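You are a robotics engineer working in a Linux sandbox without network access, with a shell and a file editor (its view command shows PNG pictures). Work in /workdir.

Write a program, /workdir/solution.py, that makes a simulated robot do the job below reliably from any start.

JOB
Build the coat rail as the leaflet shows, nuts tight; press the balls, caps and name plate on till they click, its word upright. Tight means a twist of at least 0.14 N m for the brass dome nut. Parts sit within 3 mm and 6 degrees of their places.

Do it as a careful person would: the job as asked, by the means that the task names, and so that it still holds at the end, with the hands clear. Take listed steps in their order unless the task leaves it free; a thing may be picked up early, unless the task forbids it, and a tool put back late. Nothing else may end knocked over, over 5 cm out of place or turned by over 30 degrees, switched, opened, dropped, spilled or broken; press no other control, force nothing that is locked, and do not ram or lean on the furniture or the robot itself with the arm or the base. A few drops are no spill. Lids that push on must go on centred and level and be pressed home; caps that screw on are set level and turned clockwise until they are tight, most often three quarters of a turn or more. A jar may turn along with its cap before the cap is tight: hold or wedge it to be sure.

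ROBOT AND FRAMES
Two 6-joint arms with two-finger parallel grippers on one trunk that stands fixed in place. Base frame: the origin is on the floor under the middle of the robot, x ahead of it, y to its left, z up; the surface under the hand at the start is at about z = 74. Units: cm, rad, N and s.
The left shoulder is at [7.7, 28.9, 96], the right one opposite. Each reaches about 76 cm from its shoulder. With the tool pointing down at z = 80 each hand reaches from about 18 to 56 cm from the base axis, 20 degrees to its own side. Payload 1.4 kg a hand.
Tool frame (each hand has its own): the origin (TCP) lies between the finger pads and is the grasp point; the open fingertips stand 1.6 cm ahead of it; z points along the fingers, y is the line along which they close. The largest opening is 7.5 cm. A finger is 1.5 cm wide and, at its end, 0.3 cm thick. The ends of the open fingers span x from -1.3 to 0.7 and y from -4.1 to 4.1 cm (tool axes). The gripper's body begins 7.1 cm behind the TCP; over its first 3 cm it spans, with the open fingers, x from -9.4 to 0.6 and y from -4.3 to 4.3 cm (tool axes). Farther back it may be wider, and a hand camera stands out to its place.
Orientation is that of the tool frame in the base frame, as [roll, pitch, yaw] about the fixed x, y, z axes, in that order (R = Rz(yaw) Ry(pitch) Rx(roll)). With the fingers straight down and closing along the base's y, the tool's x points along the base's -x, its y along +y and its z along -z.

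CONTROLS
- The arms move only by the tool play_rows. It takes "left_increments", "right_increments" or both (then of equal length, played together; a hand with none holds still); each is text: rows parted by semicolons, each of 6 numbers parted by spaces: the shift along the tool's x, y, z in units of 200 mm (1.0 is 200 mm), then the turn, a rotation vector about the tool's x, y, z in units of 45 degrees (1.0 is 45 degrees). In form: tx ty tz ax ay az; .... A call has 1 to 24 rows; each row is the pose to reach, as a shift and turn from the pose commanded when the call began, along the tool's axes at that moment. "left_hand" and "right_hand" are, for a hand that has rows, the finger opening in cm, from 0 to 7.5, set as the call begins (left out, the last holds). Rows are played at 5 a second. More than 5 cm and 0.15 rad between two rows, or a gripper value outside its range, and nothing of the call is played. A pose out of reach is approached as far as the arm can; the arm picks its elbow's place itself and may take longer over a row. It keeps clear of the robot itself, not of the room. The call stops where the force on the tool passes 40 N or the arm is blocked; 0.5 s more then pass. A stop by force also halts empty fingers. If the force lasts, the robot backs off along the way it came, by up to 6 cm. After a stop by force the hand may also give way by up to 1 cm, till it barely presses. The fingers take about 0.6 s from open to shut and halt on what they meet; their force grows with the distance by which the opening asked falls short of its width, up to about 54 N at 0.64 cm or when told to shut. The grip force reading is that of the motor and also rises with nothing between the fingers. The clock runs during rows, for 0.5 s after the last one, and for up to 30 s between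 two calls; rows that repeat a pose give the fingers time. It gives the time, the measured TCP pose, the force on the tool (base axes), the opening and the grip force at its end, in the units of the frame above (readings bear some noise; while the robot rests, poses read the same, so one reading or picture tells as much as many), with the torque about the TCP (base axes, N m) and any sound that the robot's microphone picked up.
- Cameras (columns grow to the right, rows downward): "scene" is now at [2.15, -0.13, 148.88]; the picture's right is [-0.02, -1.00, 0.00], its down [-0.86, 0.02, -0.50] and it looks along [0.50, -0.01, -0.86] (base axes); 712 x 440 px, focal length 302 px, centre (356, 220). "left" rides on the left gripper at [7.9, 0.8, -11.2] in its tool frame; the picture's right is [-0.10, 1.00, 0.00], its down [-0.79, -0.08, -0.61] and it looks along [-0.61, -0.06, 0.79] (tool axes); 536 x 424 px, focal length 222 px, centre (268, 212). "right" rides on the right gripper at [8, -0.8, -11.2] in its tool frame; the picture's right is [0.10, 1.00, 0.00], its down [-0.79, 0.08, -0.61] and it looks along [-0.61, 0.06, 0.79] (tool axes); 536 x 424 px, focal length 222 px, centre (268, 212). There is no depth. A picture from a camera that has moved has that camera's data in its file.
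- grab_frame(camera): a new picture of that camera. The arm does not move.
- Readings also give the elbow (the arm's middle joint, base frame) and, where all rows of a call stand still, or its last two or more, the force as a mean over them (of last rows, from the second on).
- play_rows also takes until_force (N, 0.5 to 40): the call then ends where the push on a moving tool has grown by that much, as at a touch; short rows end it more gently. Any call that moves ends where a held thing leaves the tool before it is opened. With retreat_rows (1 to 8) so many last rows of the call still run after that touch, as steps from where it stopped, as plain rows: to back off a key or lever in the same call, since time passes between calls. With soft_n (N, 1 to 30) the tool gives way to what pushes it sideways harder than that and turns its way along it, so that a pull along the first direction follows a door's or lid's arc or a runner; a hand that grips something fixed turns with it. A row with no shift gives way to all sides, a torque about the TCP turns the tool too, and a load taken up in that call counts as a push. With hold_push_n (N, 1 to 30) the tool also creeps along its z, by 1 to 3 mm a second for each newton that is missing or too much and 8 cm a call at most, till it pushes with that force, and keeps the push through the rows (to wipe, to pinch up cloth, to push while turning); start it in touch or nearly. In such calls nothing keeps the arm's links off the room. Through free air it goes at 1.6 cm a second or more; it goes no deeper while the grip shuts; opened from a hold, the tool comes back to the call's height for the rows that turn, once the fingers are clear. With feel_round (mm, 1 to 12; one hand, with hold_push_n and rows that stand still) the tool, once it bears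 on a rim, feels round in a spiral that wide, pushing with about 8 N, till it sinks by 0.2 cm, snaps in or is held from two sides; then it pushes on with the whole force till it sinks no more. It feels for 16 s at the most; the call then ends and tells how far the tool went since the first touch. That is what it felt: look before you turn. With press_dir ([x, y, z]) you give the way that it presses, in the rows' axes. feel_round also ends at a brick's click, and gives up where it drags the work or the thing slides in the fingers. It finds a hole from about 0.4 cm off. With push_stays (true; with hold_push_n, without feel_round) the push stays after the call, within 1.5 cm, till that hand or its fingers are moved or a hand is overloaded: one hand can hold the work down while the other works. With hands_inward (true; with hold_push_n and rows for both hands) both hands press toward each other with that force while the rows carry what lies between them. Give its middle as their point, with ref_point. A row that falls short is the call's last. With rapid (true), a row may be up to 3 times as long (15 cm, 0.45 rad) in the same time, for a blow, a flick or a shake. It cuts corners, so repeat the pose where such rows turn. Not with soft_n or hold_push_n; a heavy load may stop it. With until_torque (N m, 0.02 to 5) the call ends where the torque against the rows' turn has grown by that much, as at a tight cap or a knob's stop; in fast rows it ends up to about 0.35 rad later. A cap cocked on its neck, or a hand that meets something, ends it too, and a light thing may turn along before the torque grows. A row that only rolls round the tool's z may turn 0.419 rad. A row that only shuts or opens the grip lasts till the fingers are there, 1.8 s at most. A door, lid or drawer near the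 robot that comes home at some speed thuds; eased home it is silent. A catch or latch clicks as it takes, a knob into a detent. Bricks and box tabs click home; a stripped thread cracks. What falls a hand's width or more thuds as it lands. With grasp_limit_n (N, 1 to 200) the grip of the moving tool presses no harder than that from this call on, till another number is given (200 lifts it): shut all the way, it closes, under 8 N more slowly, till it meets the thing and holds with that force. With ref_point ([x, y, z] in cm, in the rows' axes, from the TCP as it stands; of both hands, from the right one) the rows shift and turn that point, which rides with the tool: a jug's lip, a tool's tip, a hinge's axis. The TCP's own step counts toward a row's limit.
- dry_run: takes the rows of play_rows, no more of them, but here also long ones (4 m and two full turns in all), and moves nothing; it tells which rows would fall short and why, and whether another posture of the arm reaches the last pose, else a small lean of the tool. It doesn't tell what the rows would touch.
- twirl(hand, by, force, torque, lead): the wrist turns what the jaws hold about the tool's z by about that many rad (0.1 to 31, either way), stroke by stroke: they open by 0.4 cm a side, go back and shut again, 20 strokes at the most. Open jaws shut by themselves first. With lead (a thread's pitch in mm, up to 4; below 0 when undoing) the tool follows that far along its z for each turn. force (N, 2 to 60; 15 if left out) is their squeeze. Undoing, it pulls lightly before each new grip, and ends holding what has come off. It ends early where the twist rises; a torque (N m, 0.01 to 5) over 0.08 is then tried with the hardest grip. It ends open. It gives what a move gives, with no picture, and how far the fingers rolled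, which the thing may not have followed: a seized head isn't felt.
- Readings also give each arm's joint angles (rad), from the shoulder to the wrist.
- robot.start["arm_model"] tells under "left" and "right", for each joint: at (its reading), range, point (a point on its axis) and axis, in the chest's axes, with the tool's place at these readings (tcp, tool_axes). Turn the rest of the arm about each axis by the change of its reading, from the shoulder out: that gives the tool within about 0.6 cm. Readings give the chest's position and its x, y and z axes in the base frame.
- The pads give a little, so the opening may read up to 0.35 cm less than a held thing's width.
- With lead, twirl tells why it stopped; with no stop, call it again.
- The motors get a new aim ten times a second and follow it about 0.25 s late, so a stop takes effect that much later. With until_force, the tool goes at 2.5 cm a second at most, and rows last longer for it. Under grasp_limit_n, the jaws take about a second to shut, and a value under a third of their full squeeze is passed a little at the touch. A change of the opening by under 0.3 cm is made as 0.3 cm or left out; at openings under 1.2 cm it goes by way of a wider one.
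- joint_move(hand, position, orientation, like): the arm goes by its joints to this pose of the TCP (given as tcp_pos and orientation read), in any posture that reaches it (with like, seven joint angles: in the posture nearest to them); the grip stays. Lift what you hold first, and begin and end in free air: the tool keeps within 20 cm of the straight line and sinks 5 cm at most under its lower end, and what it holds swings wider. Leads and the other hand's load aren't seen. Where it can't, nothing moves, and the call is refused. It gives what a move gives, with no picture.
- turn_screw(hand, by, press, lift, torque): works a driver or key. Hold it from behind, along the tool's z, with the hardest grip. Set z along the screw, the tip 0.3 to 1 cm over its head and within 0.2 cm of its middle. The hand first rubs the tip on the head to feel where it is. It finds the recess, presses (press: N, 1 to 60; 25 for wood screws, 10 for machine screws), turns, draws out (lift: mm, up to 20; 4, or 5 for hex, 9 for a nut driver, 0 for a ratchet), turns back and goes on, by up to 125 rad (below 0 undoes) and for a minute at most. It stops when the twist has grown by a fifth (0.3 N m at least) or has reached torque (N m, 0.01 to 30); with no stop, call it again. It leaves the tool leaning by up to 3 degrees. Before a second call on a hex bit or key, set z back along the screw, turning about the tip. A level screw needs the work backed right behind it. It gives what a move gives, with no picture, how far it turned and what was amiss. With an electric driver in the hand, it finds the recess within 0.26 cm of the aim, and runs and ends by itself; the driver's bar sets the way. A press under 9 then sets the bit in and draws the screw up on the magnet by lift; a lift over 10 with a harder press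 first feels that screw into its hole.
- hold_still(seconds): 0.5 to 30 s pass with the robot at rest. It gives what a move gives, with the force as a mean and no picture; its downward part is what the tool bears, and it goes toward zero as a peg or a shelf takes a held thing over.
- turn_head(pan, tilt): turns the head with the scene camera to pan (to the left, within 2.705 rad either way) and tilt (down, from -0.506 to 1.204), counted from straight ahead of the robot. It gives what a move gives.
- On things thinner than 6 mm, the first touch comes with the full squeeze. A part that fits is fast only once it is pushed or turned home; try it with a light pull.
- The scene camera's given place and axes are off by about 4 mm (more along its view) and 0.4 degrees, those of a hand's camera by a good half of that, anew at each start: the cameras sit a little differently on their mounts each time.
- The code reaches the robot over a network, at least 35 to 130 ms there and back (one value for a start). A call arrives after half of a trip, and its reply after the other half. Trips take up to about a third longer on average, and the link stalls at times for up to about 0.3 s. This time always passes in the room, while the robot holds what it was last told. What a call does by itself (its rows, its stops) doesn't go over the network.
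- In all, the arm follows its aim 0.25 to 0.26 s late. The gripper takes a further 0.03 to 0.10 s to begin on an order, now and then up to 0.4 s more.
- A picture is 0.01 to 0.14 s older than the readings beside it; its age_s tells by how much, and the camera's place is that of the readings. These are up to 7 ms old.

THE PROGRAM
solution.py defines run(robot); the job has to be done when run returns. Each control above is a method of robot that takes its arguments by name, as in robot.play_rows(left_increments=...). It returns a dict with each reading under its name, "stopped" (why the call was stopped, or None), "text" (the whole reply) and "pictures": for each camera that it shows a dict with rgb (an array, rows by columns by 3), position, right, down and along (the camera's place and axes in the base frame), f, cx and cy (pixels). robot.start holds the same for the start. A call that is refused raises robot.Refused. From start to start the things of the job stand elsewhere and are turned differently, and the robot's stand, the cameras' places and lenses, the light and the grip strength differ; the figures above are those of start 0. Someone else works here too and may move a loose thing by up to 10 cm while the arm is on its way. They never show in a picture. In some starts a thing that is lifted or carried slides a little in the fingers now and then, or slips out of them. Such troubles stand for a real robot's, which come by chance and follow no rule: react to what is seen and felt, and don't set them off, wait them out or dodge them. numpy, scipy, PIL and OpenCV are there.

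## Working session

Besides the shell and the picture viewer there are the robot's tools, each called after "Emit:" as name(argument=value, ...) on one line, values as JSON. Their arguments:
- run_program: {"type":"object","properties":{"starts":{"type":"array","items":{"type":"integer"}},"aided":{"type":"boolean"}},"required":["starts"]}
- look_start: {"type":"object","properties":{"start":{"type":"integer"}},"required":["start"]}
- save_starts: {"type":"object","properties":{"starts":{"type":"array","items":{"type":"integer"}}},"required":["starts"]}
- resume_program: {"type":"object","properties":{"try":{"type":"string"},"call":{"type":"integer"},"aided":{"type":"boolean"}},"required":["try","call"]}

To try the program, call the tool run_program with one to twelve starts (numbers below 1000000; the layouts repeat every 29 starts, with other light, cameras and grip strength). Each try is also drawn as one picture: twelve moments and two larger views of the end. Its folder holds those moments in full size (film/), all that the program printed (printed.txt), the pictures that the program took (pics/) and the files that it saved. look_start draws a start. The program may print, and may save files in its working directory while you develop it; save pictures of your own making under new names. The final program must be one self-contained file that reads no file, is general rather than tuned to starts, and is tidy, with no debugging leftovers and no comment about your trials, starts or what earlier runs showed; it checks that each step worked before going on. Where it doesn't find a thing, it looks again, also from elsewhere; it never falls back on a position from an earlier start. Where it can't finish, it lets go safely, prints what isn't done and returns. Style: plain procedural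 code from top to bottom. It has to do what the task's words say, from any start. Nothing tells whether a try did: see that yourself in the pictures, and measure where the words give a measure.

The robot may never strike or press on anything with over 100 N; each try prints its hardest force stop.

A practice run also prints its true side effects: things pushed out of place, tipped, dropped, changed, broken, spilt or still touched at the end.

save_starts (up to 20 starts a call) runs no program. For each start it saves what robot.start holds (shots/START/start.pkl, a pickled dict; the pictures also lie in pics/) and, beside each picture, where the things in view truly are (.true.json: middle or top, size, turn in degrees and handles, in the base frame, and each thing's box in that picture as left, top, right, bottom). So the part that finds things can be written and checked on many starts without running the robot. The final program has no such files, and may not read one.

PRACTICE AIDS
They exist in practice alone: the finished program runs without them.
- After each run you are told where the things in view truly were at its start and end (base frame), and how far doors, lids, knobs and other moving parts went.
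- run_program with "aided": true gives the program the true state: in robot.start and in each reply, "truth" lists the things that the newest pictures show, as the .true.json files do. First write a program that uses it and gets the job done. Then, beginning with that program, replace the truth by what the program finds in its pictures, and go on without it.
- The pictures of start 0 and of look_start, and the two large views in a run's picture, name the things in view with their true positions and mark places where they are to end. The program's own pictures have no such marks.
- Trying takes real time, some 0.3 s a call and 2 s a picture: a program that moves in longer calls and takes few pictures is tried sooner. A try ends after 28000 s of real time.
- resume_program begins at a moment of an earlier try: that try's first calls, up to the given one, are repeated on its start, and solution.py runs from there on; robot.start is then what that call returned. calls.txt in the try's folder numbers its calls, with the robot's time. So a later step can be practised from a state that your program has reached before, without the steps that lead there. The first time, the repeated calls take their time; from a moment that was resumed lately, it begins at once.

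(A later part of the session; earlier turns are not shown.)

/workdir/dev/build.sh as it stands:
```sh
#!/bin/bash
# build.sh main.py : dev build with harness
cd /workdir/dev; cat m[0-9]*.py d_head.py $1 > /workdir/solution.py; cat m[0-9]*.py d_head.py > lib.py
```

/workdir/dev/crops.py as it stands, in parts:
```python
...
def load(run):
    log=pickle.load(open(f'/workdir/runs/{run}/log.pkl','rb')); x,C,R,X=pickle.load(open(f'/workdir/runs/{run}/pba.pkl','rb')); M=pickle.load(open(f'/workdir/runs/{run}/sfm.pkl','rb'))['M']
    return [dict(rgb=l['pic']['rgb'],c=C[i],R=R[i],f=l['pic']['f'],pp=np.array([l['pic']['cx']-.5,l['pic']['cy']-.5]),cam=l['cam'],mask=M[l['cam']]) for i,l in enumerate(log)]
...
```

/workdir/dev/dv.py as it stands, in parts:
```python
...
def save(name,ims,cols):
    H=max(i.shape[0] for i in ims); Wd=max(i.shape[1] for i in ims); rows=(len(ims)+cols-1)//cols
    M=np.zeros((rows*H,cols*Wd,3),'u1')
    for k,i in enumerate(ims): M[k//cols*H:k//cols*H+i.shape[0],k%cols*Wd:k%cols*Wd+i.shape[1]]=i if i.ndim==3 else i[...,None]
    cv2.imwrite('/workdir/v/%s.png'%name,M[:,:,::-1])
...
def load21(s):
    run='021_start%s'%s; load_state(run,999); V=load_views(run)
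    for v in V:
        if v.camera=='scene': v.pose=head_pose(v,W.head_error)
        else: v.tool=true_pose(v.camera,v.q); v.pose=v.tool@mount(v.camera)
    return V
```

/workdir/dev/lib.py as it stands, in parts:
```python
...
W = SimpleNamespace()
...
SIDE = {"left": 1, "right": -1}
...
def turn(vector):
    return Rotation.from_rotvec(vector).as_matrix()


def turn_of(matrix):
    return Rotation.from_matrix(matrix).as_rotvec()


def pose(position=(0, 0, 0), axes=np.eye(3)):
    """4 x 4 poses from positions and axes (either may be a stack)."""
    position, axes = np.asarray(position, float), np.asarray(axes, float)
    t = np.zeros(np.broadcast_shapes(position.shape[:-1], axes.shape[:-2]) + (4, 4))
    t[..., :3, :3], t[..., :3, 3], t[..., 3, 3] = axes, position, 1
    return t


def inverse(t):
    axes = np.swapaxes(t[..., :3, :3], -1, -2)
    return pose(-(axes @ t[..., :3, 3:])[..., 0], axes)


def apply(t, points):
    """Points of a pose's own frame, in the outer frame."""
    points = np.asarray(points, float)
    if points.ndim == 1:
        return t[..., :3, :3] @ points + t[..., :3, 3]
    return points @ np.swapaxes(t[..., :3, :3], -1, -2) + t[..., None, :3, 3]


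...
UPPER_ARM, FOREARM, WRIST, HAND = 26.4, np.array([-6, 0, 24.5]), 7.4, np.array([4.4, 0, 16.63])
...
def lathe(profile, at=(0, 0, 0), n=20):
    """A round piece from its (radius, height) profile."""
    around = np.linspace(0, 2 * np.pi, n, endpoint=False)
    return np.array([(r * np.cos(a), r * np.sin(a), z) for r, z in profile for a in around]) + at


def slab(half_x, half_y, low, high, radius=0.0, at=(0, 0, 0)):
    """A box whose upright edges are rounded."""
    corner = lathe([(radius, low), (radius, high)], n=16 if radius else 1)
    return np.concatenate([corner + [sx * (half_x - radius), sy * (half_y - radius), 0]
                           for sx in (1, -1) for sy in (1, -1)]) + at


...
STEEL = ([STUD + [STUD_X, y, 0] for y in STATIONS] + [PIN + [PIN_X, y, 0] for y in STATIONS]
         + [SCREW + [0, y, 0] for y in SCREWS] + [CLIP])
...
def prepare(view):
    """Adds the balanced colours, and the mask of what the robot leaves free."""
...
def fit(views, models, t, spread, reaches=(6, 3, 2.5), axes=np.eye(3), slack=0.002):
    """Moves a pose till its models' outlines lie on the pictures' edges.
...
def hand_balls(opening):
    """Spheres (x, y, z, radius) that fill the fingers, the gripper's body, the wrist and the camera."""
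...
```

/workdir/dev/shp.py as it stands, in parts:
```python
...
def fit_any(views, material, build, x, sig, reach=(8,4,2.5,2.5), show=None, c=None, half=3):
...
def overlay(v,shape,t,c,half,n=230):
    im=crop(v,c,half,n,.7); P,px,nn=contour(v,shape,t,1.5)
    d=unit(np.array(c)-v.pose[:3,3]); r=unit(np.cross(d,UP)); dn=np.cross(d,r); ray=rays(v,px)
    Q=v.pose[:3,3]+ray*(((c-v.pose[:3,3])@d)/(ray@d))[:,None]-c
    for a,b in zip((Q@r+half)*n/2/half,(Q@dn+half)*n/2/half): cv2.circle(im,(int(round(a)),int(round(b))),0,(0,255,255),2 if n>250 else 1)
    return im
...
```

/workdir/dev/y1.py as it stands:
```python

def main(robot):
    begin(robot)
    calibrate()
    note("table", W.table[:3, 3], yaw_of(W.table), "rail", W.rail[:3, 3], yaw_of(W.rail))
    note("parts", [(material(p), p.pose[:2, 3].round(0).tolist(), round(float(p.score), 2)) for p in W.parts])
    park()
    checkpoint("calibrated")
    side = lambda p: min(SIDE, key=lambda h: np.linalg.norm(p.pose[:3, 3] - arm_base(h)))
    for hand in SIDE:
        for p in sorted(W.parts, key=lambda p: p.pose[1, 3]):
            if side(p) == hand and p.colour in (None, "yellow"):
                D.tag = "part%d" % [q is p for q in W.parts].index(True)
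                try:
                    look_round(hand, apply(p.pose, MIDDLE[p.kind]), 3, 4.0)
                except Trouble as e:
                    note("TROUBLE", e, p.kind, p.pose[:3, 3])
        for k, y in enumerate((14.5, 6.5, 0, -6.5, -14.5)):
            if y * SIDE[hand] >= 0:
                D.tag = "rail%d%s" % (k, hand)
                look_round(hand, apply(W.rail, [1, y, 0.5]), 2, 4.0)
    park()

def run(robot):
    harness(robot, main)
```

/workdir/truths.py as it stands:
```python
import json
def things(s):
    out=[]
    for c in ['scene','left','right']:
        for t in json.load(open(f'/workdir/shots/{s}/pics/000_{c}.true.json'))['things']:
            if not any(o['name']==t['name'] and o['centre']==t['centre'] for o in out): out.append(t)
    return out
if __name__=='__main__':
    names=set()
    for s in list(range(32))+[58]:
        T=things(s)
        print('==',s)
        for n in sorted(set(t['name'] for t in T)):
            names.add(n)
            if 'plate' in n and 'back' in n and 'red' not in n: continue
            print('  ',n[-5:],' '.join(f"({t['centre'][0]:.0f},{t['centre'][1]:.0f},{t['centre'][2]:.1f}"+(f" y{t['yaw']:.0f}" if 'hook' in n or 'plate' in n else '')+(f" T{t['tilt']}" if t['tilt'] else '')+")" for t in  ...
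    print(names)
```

```bash
cd /workdir/dev; export OMP_NUM_THREADS=1; cat ../runs/022_start0/log.txt | cut -c1-600; cat > t11.py <<'E'
from dv import *
import re, collections
O=pickle.load(open('../runs/022_start0/dry.pkl','rb'))
print(collections.Counter(re.sub(r'[-\d.]+','#',o[3])[:230] for o in O).most_common(5))
bad=np.array(['body' in o[3] for o in O]); T=np.array([o[1] for o in O]); Q=np.array([o[2] for o in O])
B=hand_balls(7.5); P=apply(T,B[:,:3]); front=(P[...,0]-B[:,3]); 
import matplotlib; matplotlib.use('Agg'); import matplotlib.pyplot as plt
f,a=plt.subplots(2,3,figsize=(15,8)); c=np.where(bad,'r','g')
cam=apply(T,[8.4,0,-11.6]); wr=apply(T,-HAND); body=apply(T,[-9.4,0,-7])
for ax,(x,y,t) in zip(a.ravel(),[(cam[:,0],cam[:,2],'cam x,z'),(wr[:,0],wr[:,2],'wrist x,z'),(body[:,0],body[:,2],'body'),(Q[:,2],Q[:,1],'q3,q2'),(Q[:,3],Q[:,4],'q4,q5'),(front.min(1),P[np.arange(len(T)),front.argmin(1),2],'front')]): ax.scatter(x,y,c=c,s=9); ax.set_title(t)
plt.tight_layout(); plt.savefig('../v/a.png',dpi=80)
E
python3 t11.py
```

```text
[0 0] {'stopped': None, 'text': 'every row is in reach', 'every row is in reach': ''}
[0 0] END cpu 1 real 56
[('every row is in reach', 413), ("left hand would fall short: row # (row #: the arm would meet the robot's body; short by # cm and # rad; no clear posture reaches the last pose from here; it does with the tool turned by [#, #, #] rad about the base axes)", 19), ("right hand would fall short: row # (row #: the arm would meet the robot's body; short by # cm and # rad; no clear posture reaches the last pose from here)", 16), ("right hand would fall short: row # (row #: the arm would meet the robot's body; short by # cm and # rad; no clear posture reaches the last pose from here; it does with the tool turned by [#, #, #] rad about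 the base axes)", 14), ("left hand would fall short: row # (row #: the arm would meet the robot's body; short by # cm and # rad; another posture of the arm reaches the last pose)", 11)]Traceback (most recent call last):
  File "/workdir/dev/t11.py", line 7, in <module>
    import matplotlib; matplotlib.use('Agg'); import matplotlib.pyplot as plt
    ^^^^^^^^^^^^^^^^^
ModuleNotFoundError: No module named 'matplotlib'
```

```bash
cd /workdir/dev; export OMP_NUM_THREADS=1; cat > t11.py <<'E'
from dv import *
O=pickle.load(open('../runs/022_start0/dry.pkl','rb'))
bad=np.array(['body' in o[3] for o in O]); T=np.array([o[1] for o in O]); Q=np.array([o[2] for o in O]); print(bad.sum(),sum('short' in o[3] for o in O))
def sc(x,y,t):
    im=np.full((330,440,3),255,'u1'); f=lambda v,n:(30+(v-v.min())/np.ptp(v)*(n-50)).astype(int)
    for a,b,c in zip(f(x,440),330-f(y,330),bad): cv2.circle(im,(a,b),2,(255,0,0) if c else (0,160,0),-1)
    cv2.putText(im,'%s x %.1f..%.1f y %.1f..%.1f'%(t,x.min(),x.max(),y.min(),y.max()),(5,14),0,.45,(0,0,0),1); return im
B=hand_balls(7.5); P=apply(T,B[:,:3]); front=(P[...,0]-B[:,3]); 
cam=apply(T,[8.4,0,-11.6]); wr=apply(T,-HAND); body=apply(T,[-9.4,0,-7])
save('a',[sc(*a) for a in [(cam[:,0],cam[:,2],'cam x,z'),(wr[:,0],wr[:,2],'wrist x,z'),(body[:,0],body[:,2],'body'),(Q[:,2],Q[:,1],'q3,q2'),(Q[:,3],Q[:,4],'q4,q5'),(front.min(1),P[np.arange(len(T)),front.argmin(1),2],'front')]],3)
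E
python3 t11.py
```

```text
75 107
```

View /workdir/v/a.png

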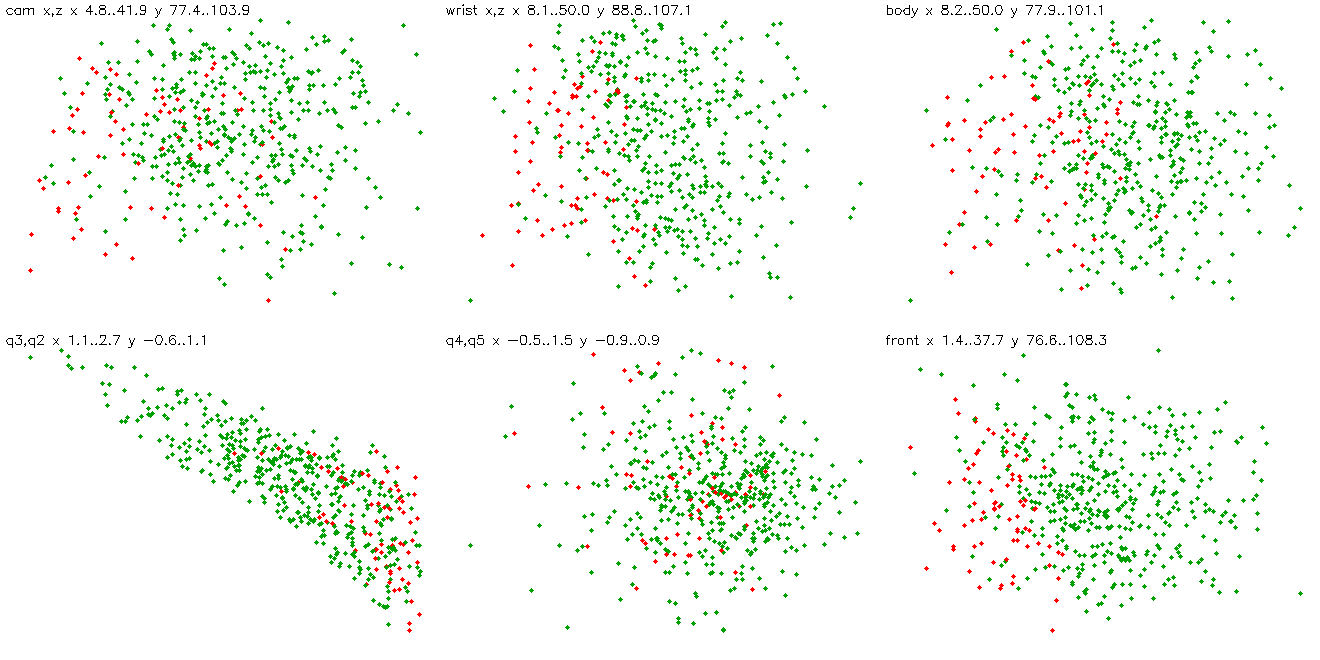

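```bash
cd /workdir/dev; export OMP_NUM_THREADS=1; cat >> t11.py <<'E'
f=front.min(1); k=0
for o,x,c,w in zip(O,f,cam,wr):
    if 'short' in o[3] and x>12.5 and k<26: k+=1; print(o[0][0],round(x,1),o[2].round(2),c.round(0),w.round(0),o[3][30:130])
print([(t,int((bad&(f>t)).sum()),int((~bad&(f<t)).sum())) for t in (11,12,13,14,15,16)])
E
python3 t11.py
```

```text
75 107
l 13.3 [ 0.32  0.08  2.63  0.71  0.31 -0.81] [18. 23. 96.] [23. 36. 95.] w 1 (row 1: the arm would meet the robot's body; short by 3.4 cm and 0.175 rad; no clear posture rea
l 15.2 [-0.44  0.35  2.61  0.13  0.87  1.5 ] [27. 25. 77.] [26. 21. 90.] w 1 (row 1: the arm would meet the robot's body; short by 0.7 cm and 0.07 rad; no clear posture reac
l 19.9 [-0.88  0.97  1.39  1.28  0.09 -0.17] [22.  6. 93.] [33. -2. 92.] w 1 (row 1: the arm would meet the other arm; short by 5.3 cm and 0.227 rad; no clear posture reache
l 25.2 [-0.87  0.66  1.53  1.21 -0.32  0.88] [ 35.  13. 101.] [ 32.  -0. 100.] w 1 (row 1: the arm would meet the other arm; short by 4.2 cm and 0.785 rad; no clear posture reache
l 16.5 [-1.    0.54  2.05  0.57 -0.02  1.  ] [29. 14. 89.] [24.  2. 93.] w 1 (row 1: the arm would meet the other arm; short by 8.6 cm and 0.82 rad; another posture of the a
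l 15.2 [ 0.32  0.19  2.68  0.41  0.2  -0.98] [20. 23. 91.] [23. 36. 93.] w 1 (row 1: the arm would meet the robot's body; short by 1.9 cm and 0.087 rad; no clear posture rea
l 16.3 [-1.01  0.55  1.89  0.77 -0.    0.02] [18. 11. 92.] [25. -0. 96.] w 1 (row 1: the arm would meet the other arm; short by 7.6 cm and 0.384 rad; no clear posture reache
l 20.8 [-1.05  1.02  1.22  1.41 -0.27  0.45] [28.  6. 96.] [28. -8. 93.] w 1 (row 1: the arm would meet the other arm; short by 10.6 cm and 1.065 rad; no clear posture reach
l 15.6 [ 0.87  0.11  2.57 -0.2   0.05  0.06] [18. 45. 85.] [22. 50. 97.] w 1 (row 1: the arm would meet the robot's body; short by 2.8 cm and 0.052 rad; another posture of t
l 18.4 [-1.04  0.75  1.87  0.73 -0.5   1.14] [32. 10. 92.] [24. -1. 90.] w 1 (row 1: the arm would meet the other arm; short by 12.4 cm and 1.501 rad; another posture of the
l 12.6 [-1.02  0.44  2.03  0.79  0.42  1.86] [32.  5. 87.] [23.  3. 97.] w 1 (row 1: the arm would meet the robot's body; short by 2.0 cm and 0.262 rad; no clear posture rea
l 16.5 [-1.01  0.63  1.52  1.27  0.03 -0.1 ] [ 19.   7. 100.] [ 27.  -3. 102.] w 1 (row 1: the arm would meet the other arm; short by 6.9 cm and 0.436 rad; no clear posture reache
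l 13.0 [-1.19  0.48  1.87  1.02 -0.28  0.85] [25. 10. 99.] [19. -2. 99.] w 1 (row 1: the arm would meet the other arm; short by 8.2 cm and 1.187 rad; another posture of the 
l 13.1 [-1.23  1.05  1.2   1.39 -0.11  0.21] [19.  2. 94.] [ 21. -12.  92.] w 1 (row 1: the arm would meet the other arm; short by 16.0 cm and 1.065 rad; no clear posture reach
l 20.1 [-0.93  0.45  1.9   0.8   0.01  1.68] [38.  8. 94.] [ 27.   2. 100.] w 1 (row 1: the arm would meet the other arm; short by 6.9 cm and 1.204 rad; no clear posture reache
r 17.0 [ 1.02  0.34  2.07  0.42 -0.03 -0.08] [ 19. -11.  91.] [ 24.  -1. 100.] ow 1 (row 1: the arm would meet the other arm; short by 7.2 cm and 0.401 rad; another posture of the
r 16.4 [ 0.84  0.48  1.66  1.06 -0.14  1.14] [ 18.   2. 101.] [ 31.  -2. 104.] ow 1 (row 1: the arm would meet the other arm; short by 4.5 cm and 0.105 rad; no clear posture reach
r 19.7 [0.83 0.39 1.82 0.91 0.34 1.49] [22.  3. 94.] [ 30.  -4. 103.] ow 1 (row 1: the arm would meet the other arm; short by 2.5 cm and 0.14 rad; no clear posture reache
r 13.9 [-0.05 -0.08  2.59  0.71 -0.08  0.81] [ 16. -21.  95.] [ 25. -31.  99.] ow 1 (row 1: the arm would meet the robot's body; short by 0.3 cm and 0.017 rad; another posture of 
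r 15.1 [ 0.07  0.26  2.54  0.68  0.38 -0.8 ] [ 18. -40.  95.] [ 26. -29.  93.] ow 1 (row 1: the arm would meet the robot's body; short by 3.6 cm and 0.105 rad; no clear posture re
r 13.6 [ 0.89  0.71  1.8   1.03 -0.22  0.48] [16. -7. 94.] [28. -2. 93.] ow 1 (row 1: the arm would meet the other arm; short by 3.9 cm and 0.105 rad; no clear posture reach
r 18.4 [ 0.94  0.36  1.94  0.99  0.12 -0.66] [ 26. -17.  99.] [ 25.  -4. 102.] ow 1 (row 1: the arm would meet the other arm; short by 4.1 cm and 0.559 rad; no clear posture reach
r 13.1 [ 0.34  0.33  2.56  0.52  0.11 -0.38] [ 15. -32.  90.] [ 25. -23.  92.] ow 1 (row 1: the arm would meet the robot's body; short by 2.7 cm and 0.07 rad; no clear posture rea
r 15.9 [ 0.87  0.54  1.53  1.2  -0.21  1.05] [ 18.   2. 103.] [ 31.  -0. 105.] ow 1 (row 1: the arm would meet the other arm; short by 5.1 cm and 0.087 rad; no clear posture reach
r 13.0 [-0.57  0.28  2.39  0.77  0.84  1.96] [ 29. -40.  82.] [ 26. -43.  95.] ow 1 (row 1: the arm would meet the robot's body; short by 7.8 cm and 0.454 rad; another posture of 
r 18.2 [ 1.01  0.46  1.77  1.07  0.2  -0.9 ] [ 30. -12. 100.] [ 25.   0. 102.] ow 1 (row 1: the arm would meet the other arm; short by 5.5 cm and 0.977 rad; no clear posture reach
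[(11, 29, 33), (12, 17, 45), (13, 10, 58), (14, 7, 72), (15, 4, 90), (16, 0, 116)]
```

```bash
cd /workdir/dev; export OMP_NUM_THREADS=1 OPENBLAS_NUM_THREADS=1; ./build.sh y1.py
cat > t12.py <<'E'
from dv import *
from shp import fit_any, overlay
ims=[]
def steel(g):
    sx,px,y0,y1,sy,sr,sh,pr,ph,cr,ch,cx,cy,cz=g
    st=(y0,y1,-y1,-y0)
    return [lathe([(sr,0),(sr,sh-.1),(sr-.08,sh)],(sx,y,0)) for y in st]+[lathe([(pr,0),(pr,ph-.1),(pr-.08,ph)],(px,y,0)) for y in st]+[lathe([(cr,0),(cr,ch)],(0,y,0)) for y in (sy,-sy)]+[slab(cx,cy,0,cz)]
g0=[1.7,-.7,14.5,6.5,19.25,.26,1.58,.23,1.05,.5,.46,.45,1.96,.38]; G=[]
for s in (0,5,9,15,22,24):
    V=load21(s)
    for h in SIDE:
        vs=[prepare(v) for v in V if v.tag.startswith('rail') and v.camera==h]
        t,q=fit(vs,[('steel',STEEL)],W.rail,[.6,.6,.3,.004,.01,.02],(14,9,6,3,2.5))
        x,qq=fit_any(vs,'steel',lambda x:[apply(t@pose(x[:3],turn(x[3:6])),p) for p in steel(x[6:])],np.r_[np.zeros(6),g0],[.2,.2,.2,.005,.01,.01]+[.1]*14,(3,2.5,2.5,2.5))
        print(s,h[0],(inverse(W.rail)@t)[:3,3].round(2),(turn_of((inverse(W.rail)@t)[:3,:3])*1e3).round(0),q.round(2),x[6:].round(2)); G.append(x[6:])
        if s in (0,22):
            t=t@pose(x[:3],turn(x[3:6]))
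            for v in vs: y=(14.5,6.5,0,-6.5,-14.5)[int(v.tag[4])]; ims.append(overlay(v,steel(x[6:]),t,apply(t,[0,y*1.15 if abs(y)>10 else y,.5]),3.6,250))
print(np.median(G,0).round(3),np.std(G,0).round(3))
save('a',ims,6)
E
python3 t12.py
```

```text
0 l [ 0.15  0.29 -0.01] [-0. 17.  3.] [0.36 0.35 0.38 0.37 0.38 0.42] [ 1.72 -0.68 14.56  6.52 19.26  0.23  1.55  0.18  0.83  0.52  0.29  0.56  1.93  0.21]
0 r [0.17 0.3  0.04] [ 6. 18.  2.] [0.37 0.27 0.24 0.38 0.44 0.36] [ 1.75 -0.61 14.46  6.52 19.25  0.28  1.45  0.23  0.79  0.48  0.32  0.54  1.97  0.23]
5 l [0.17 0.33 0.02] [-4. 23. -2.] [0.4  0.34 0.37 0.37 0.43 0.4 ] [ 1.76 -0.63 14.52  6.51 19.36  0.28  1.48  0.2   0.86  0.42  0.33  0.56  1.95  0.23]
5 r [ 0.16  0.44 -0.01] [ 6. 19.  3.] [0.25 0.37 0.25 0.33 0.28 0.31] [ 1.76 -0.66 14.78  6.65 19.54  0.3   1.47  0.23  0.82  0.47  0.33  0.55  1.96  0.22]
9 l [-0.01  0.16 -0.03] [-3. 24.  2.] [0.42 0.32 0.34 0.35 0.43 0.36] [ 1.67 -0.68 14.49  6.49 19.15  0.23  1.44  0.19  0.82  0.51  0.25  0.51  1.92  0.26]
9 r [-0.01  0.28  0.04] [ 3. 12.  3.] [0.35 0.33 0.43 0.36 0.3  0.25] [ 1.75 -0.61 14.76  6.63 19.5   0.26  1.46  0.24  0.77  0.48  0.35  0.56  1.97  0.19]
15 l [0.12 0.2  0.05] [ 2. 33.  4.] [0.41 0.32 0.37 0.43 0.45 0.39] [ 1.73 -0.62 14.54  6.51 19.23  0.25  1.43  0.19  0.77  0.49  0.32  0.56  1.95  0.23]
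15 r [0.11 0.28 0.01] [ 2. 15.  3.] [0.36 0.31 0.33 0.31 0.29 0.32] [ 1.73 -0.62 14.35  6.43 18.96  0.29  1.44  0.24  0.75  0.47  0.28  0.55  1.87  0.19]
22 l [0.12 0.4  0.13] [-2. 21. -4.] [0.42 0.36 0.39 0.39 0.35 0.39] [ 1.71 -0.67 14.52  6.51 19.24  0.25  1.51  0.19  0.83  0.48  0.33  0.54  1.93  0.22]
22 r [0.08 0.42 0.06] [ 1. 12.  1.] [0.35 0.37 0.37 0.47 0.53 0.34] [ 1.72 -0.67 14.51  6.49 19.22  0.29  1.49  0.24  0.82  0.5   0.29  0.54  1.92  0.21]
24 l [0.16 0.15 0.08] [-3. 24.  2.] [0.4  0.29 0.36 0.46 0.47 0.35] [ 1.76 -0.61 14.57  6.53 19.29  0.24  1.48  0.19  0.79  0.53  0.32  0.55  1.96  0.21]
24 r [0.11 0.1  0.03] [-0. 18.  2.] [0.4  0.31 0.37 0.35 0.32 0.3 ] [ 1.7  -0.68 14.5   6.49 19.16  0.28  1.52  0.23  0.82  0.48  0.28  0.56  1.92  0.18]
[ 1.733 -0.646 14.521  6.509 19.242  0.268  1.475  0.211  0.818  0.483  0.316  0.552  1.94   0.215] [0.026 0.028 0.112 0.056 0.146 0.022 0.034 0.024 0.03  0.027 0.028 0.013 0.027 0.022]
```

View /workdir/v/a.png

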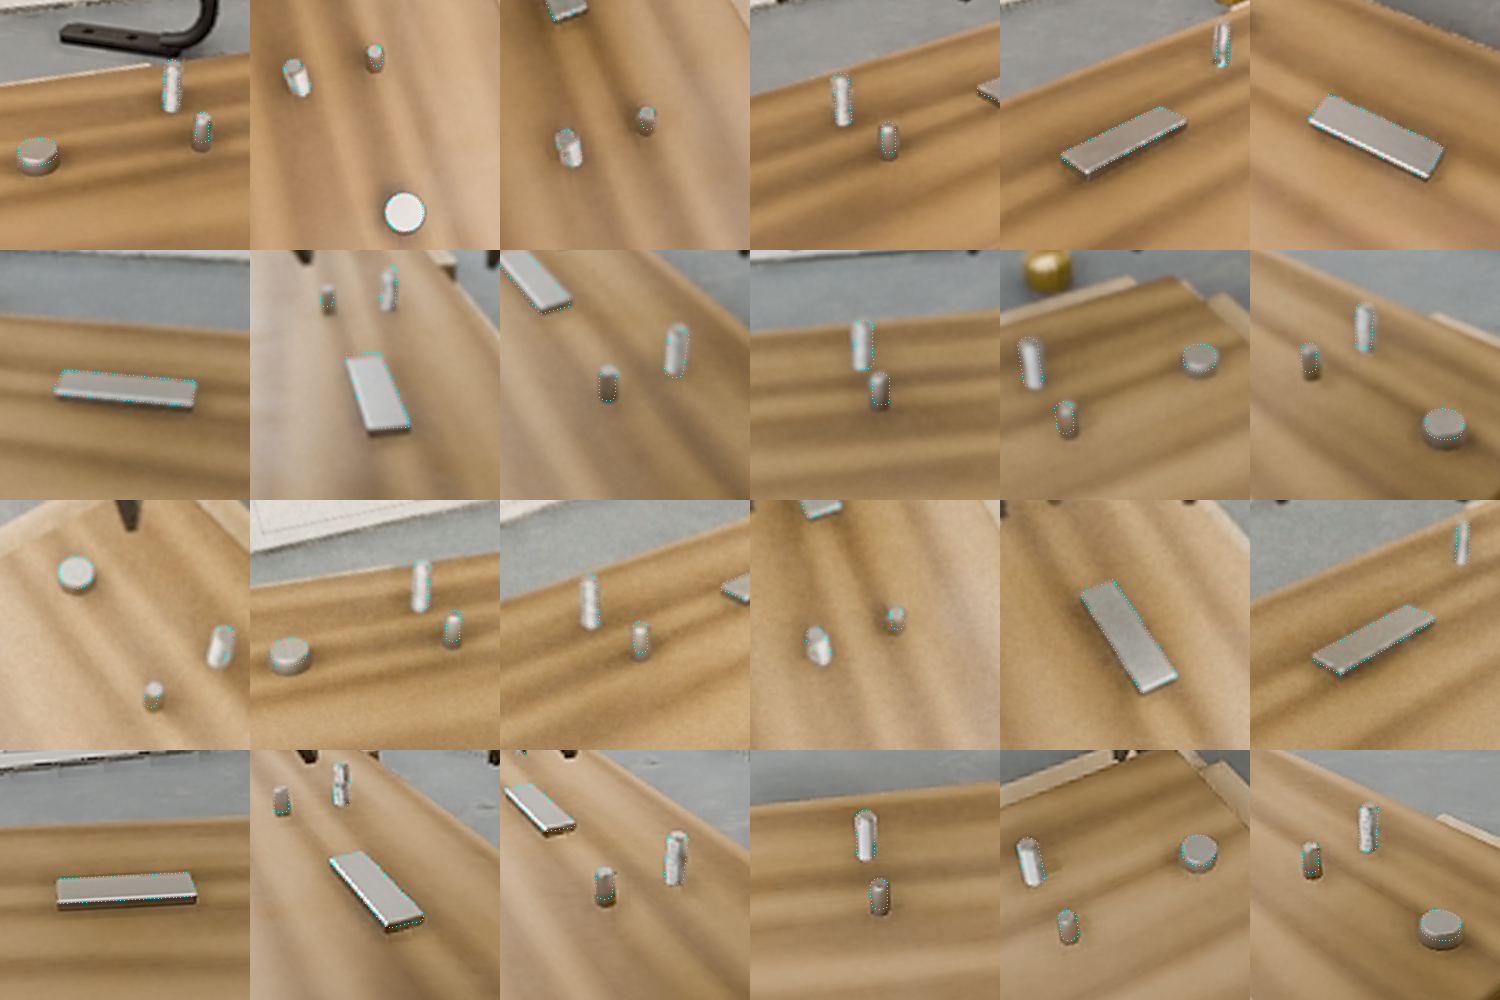

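```bash
cd /workdir; ls dev; wc -l dev/m*.py dev/d_head.py; cat dev/build.sh
```

```text
big0.pkl
build.sh
crops.py
d_head.py
dv.py
e1.py
e2.py
e3.py
e4.py
e5.py
e6.py
fit.py
k0.py
lib.py
m1_base.py
m1b_shapes.py
m2_vision.py
m3_calib.py
m4_colour.py
m5_fit.py
m6_scene.py
m7_space.py
m8_examine.py
ortho.py
pba.py
sfm.py
shp.py
sv.py
t1.py
t10.py
t11.py
t12.py
t2.py
t3.py
t4.py
t5.py
t6.py
t7.py
t8.py
t9.py
x0.py
x1.py
x2.py
x3.py
x4.py
x5.py
y1.py
y2.py
  273 dev/m1_base.py
   81 dev/m1b_shapes.py
   69 dev/m2_vision.py
  152 dev/m3_calib.py
   43 dev/m4_colour.py
  106 dev/m5_fit.py
  216 dev/m6_scene.py
  212 dev/m7_space.py
  126 dev/m8_examine.py
   94 dev/d_head.py
 1372 total
#!/bin/bash
# build.sh main.py : dev build with harness
cd /workdir/dev; cat m[0-9]*.py d_head.py $1 > /workdir/solution.py; cat m[0-9]*.py d_head.py > lib.py
```

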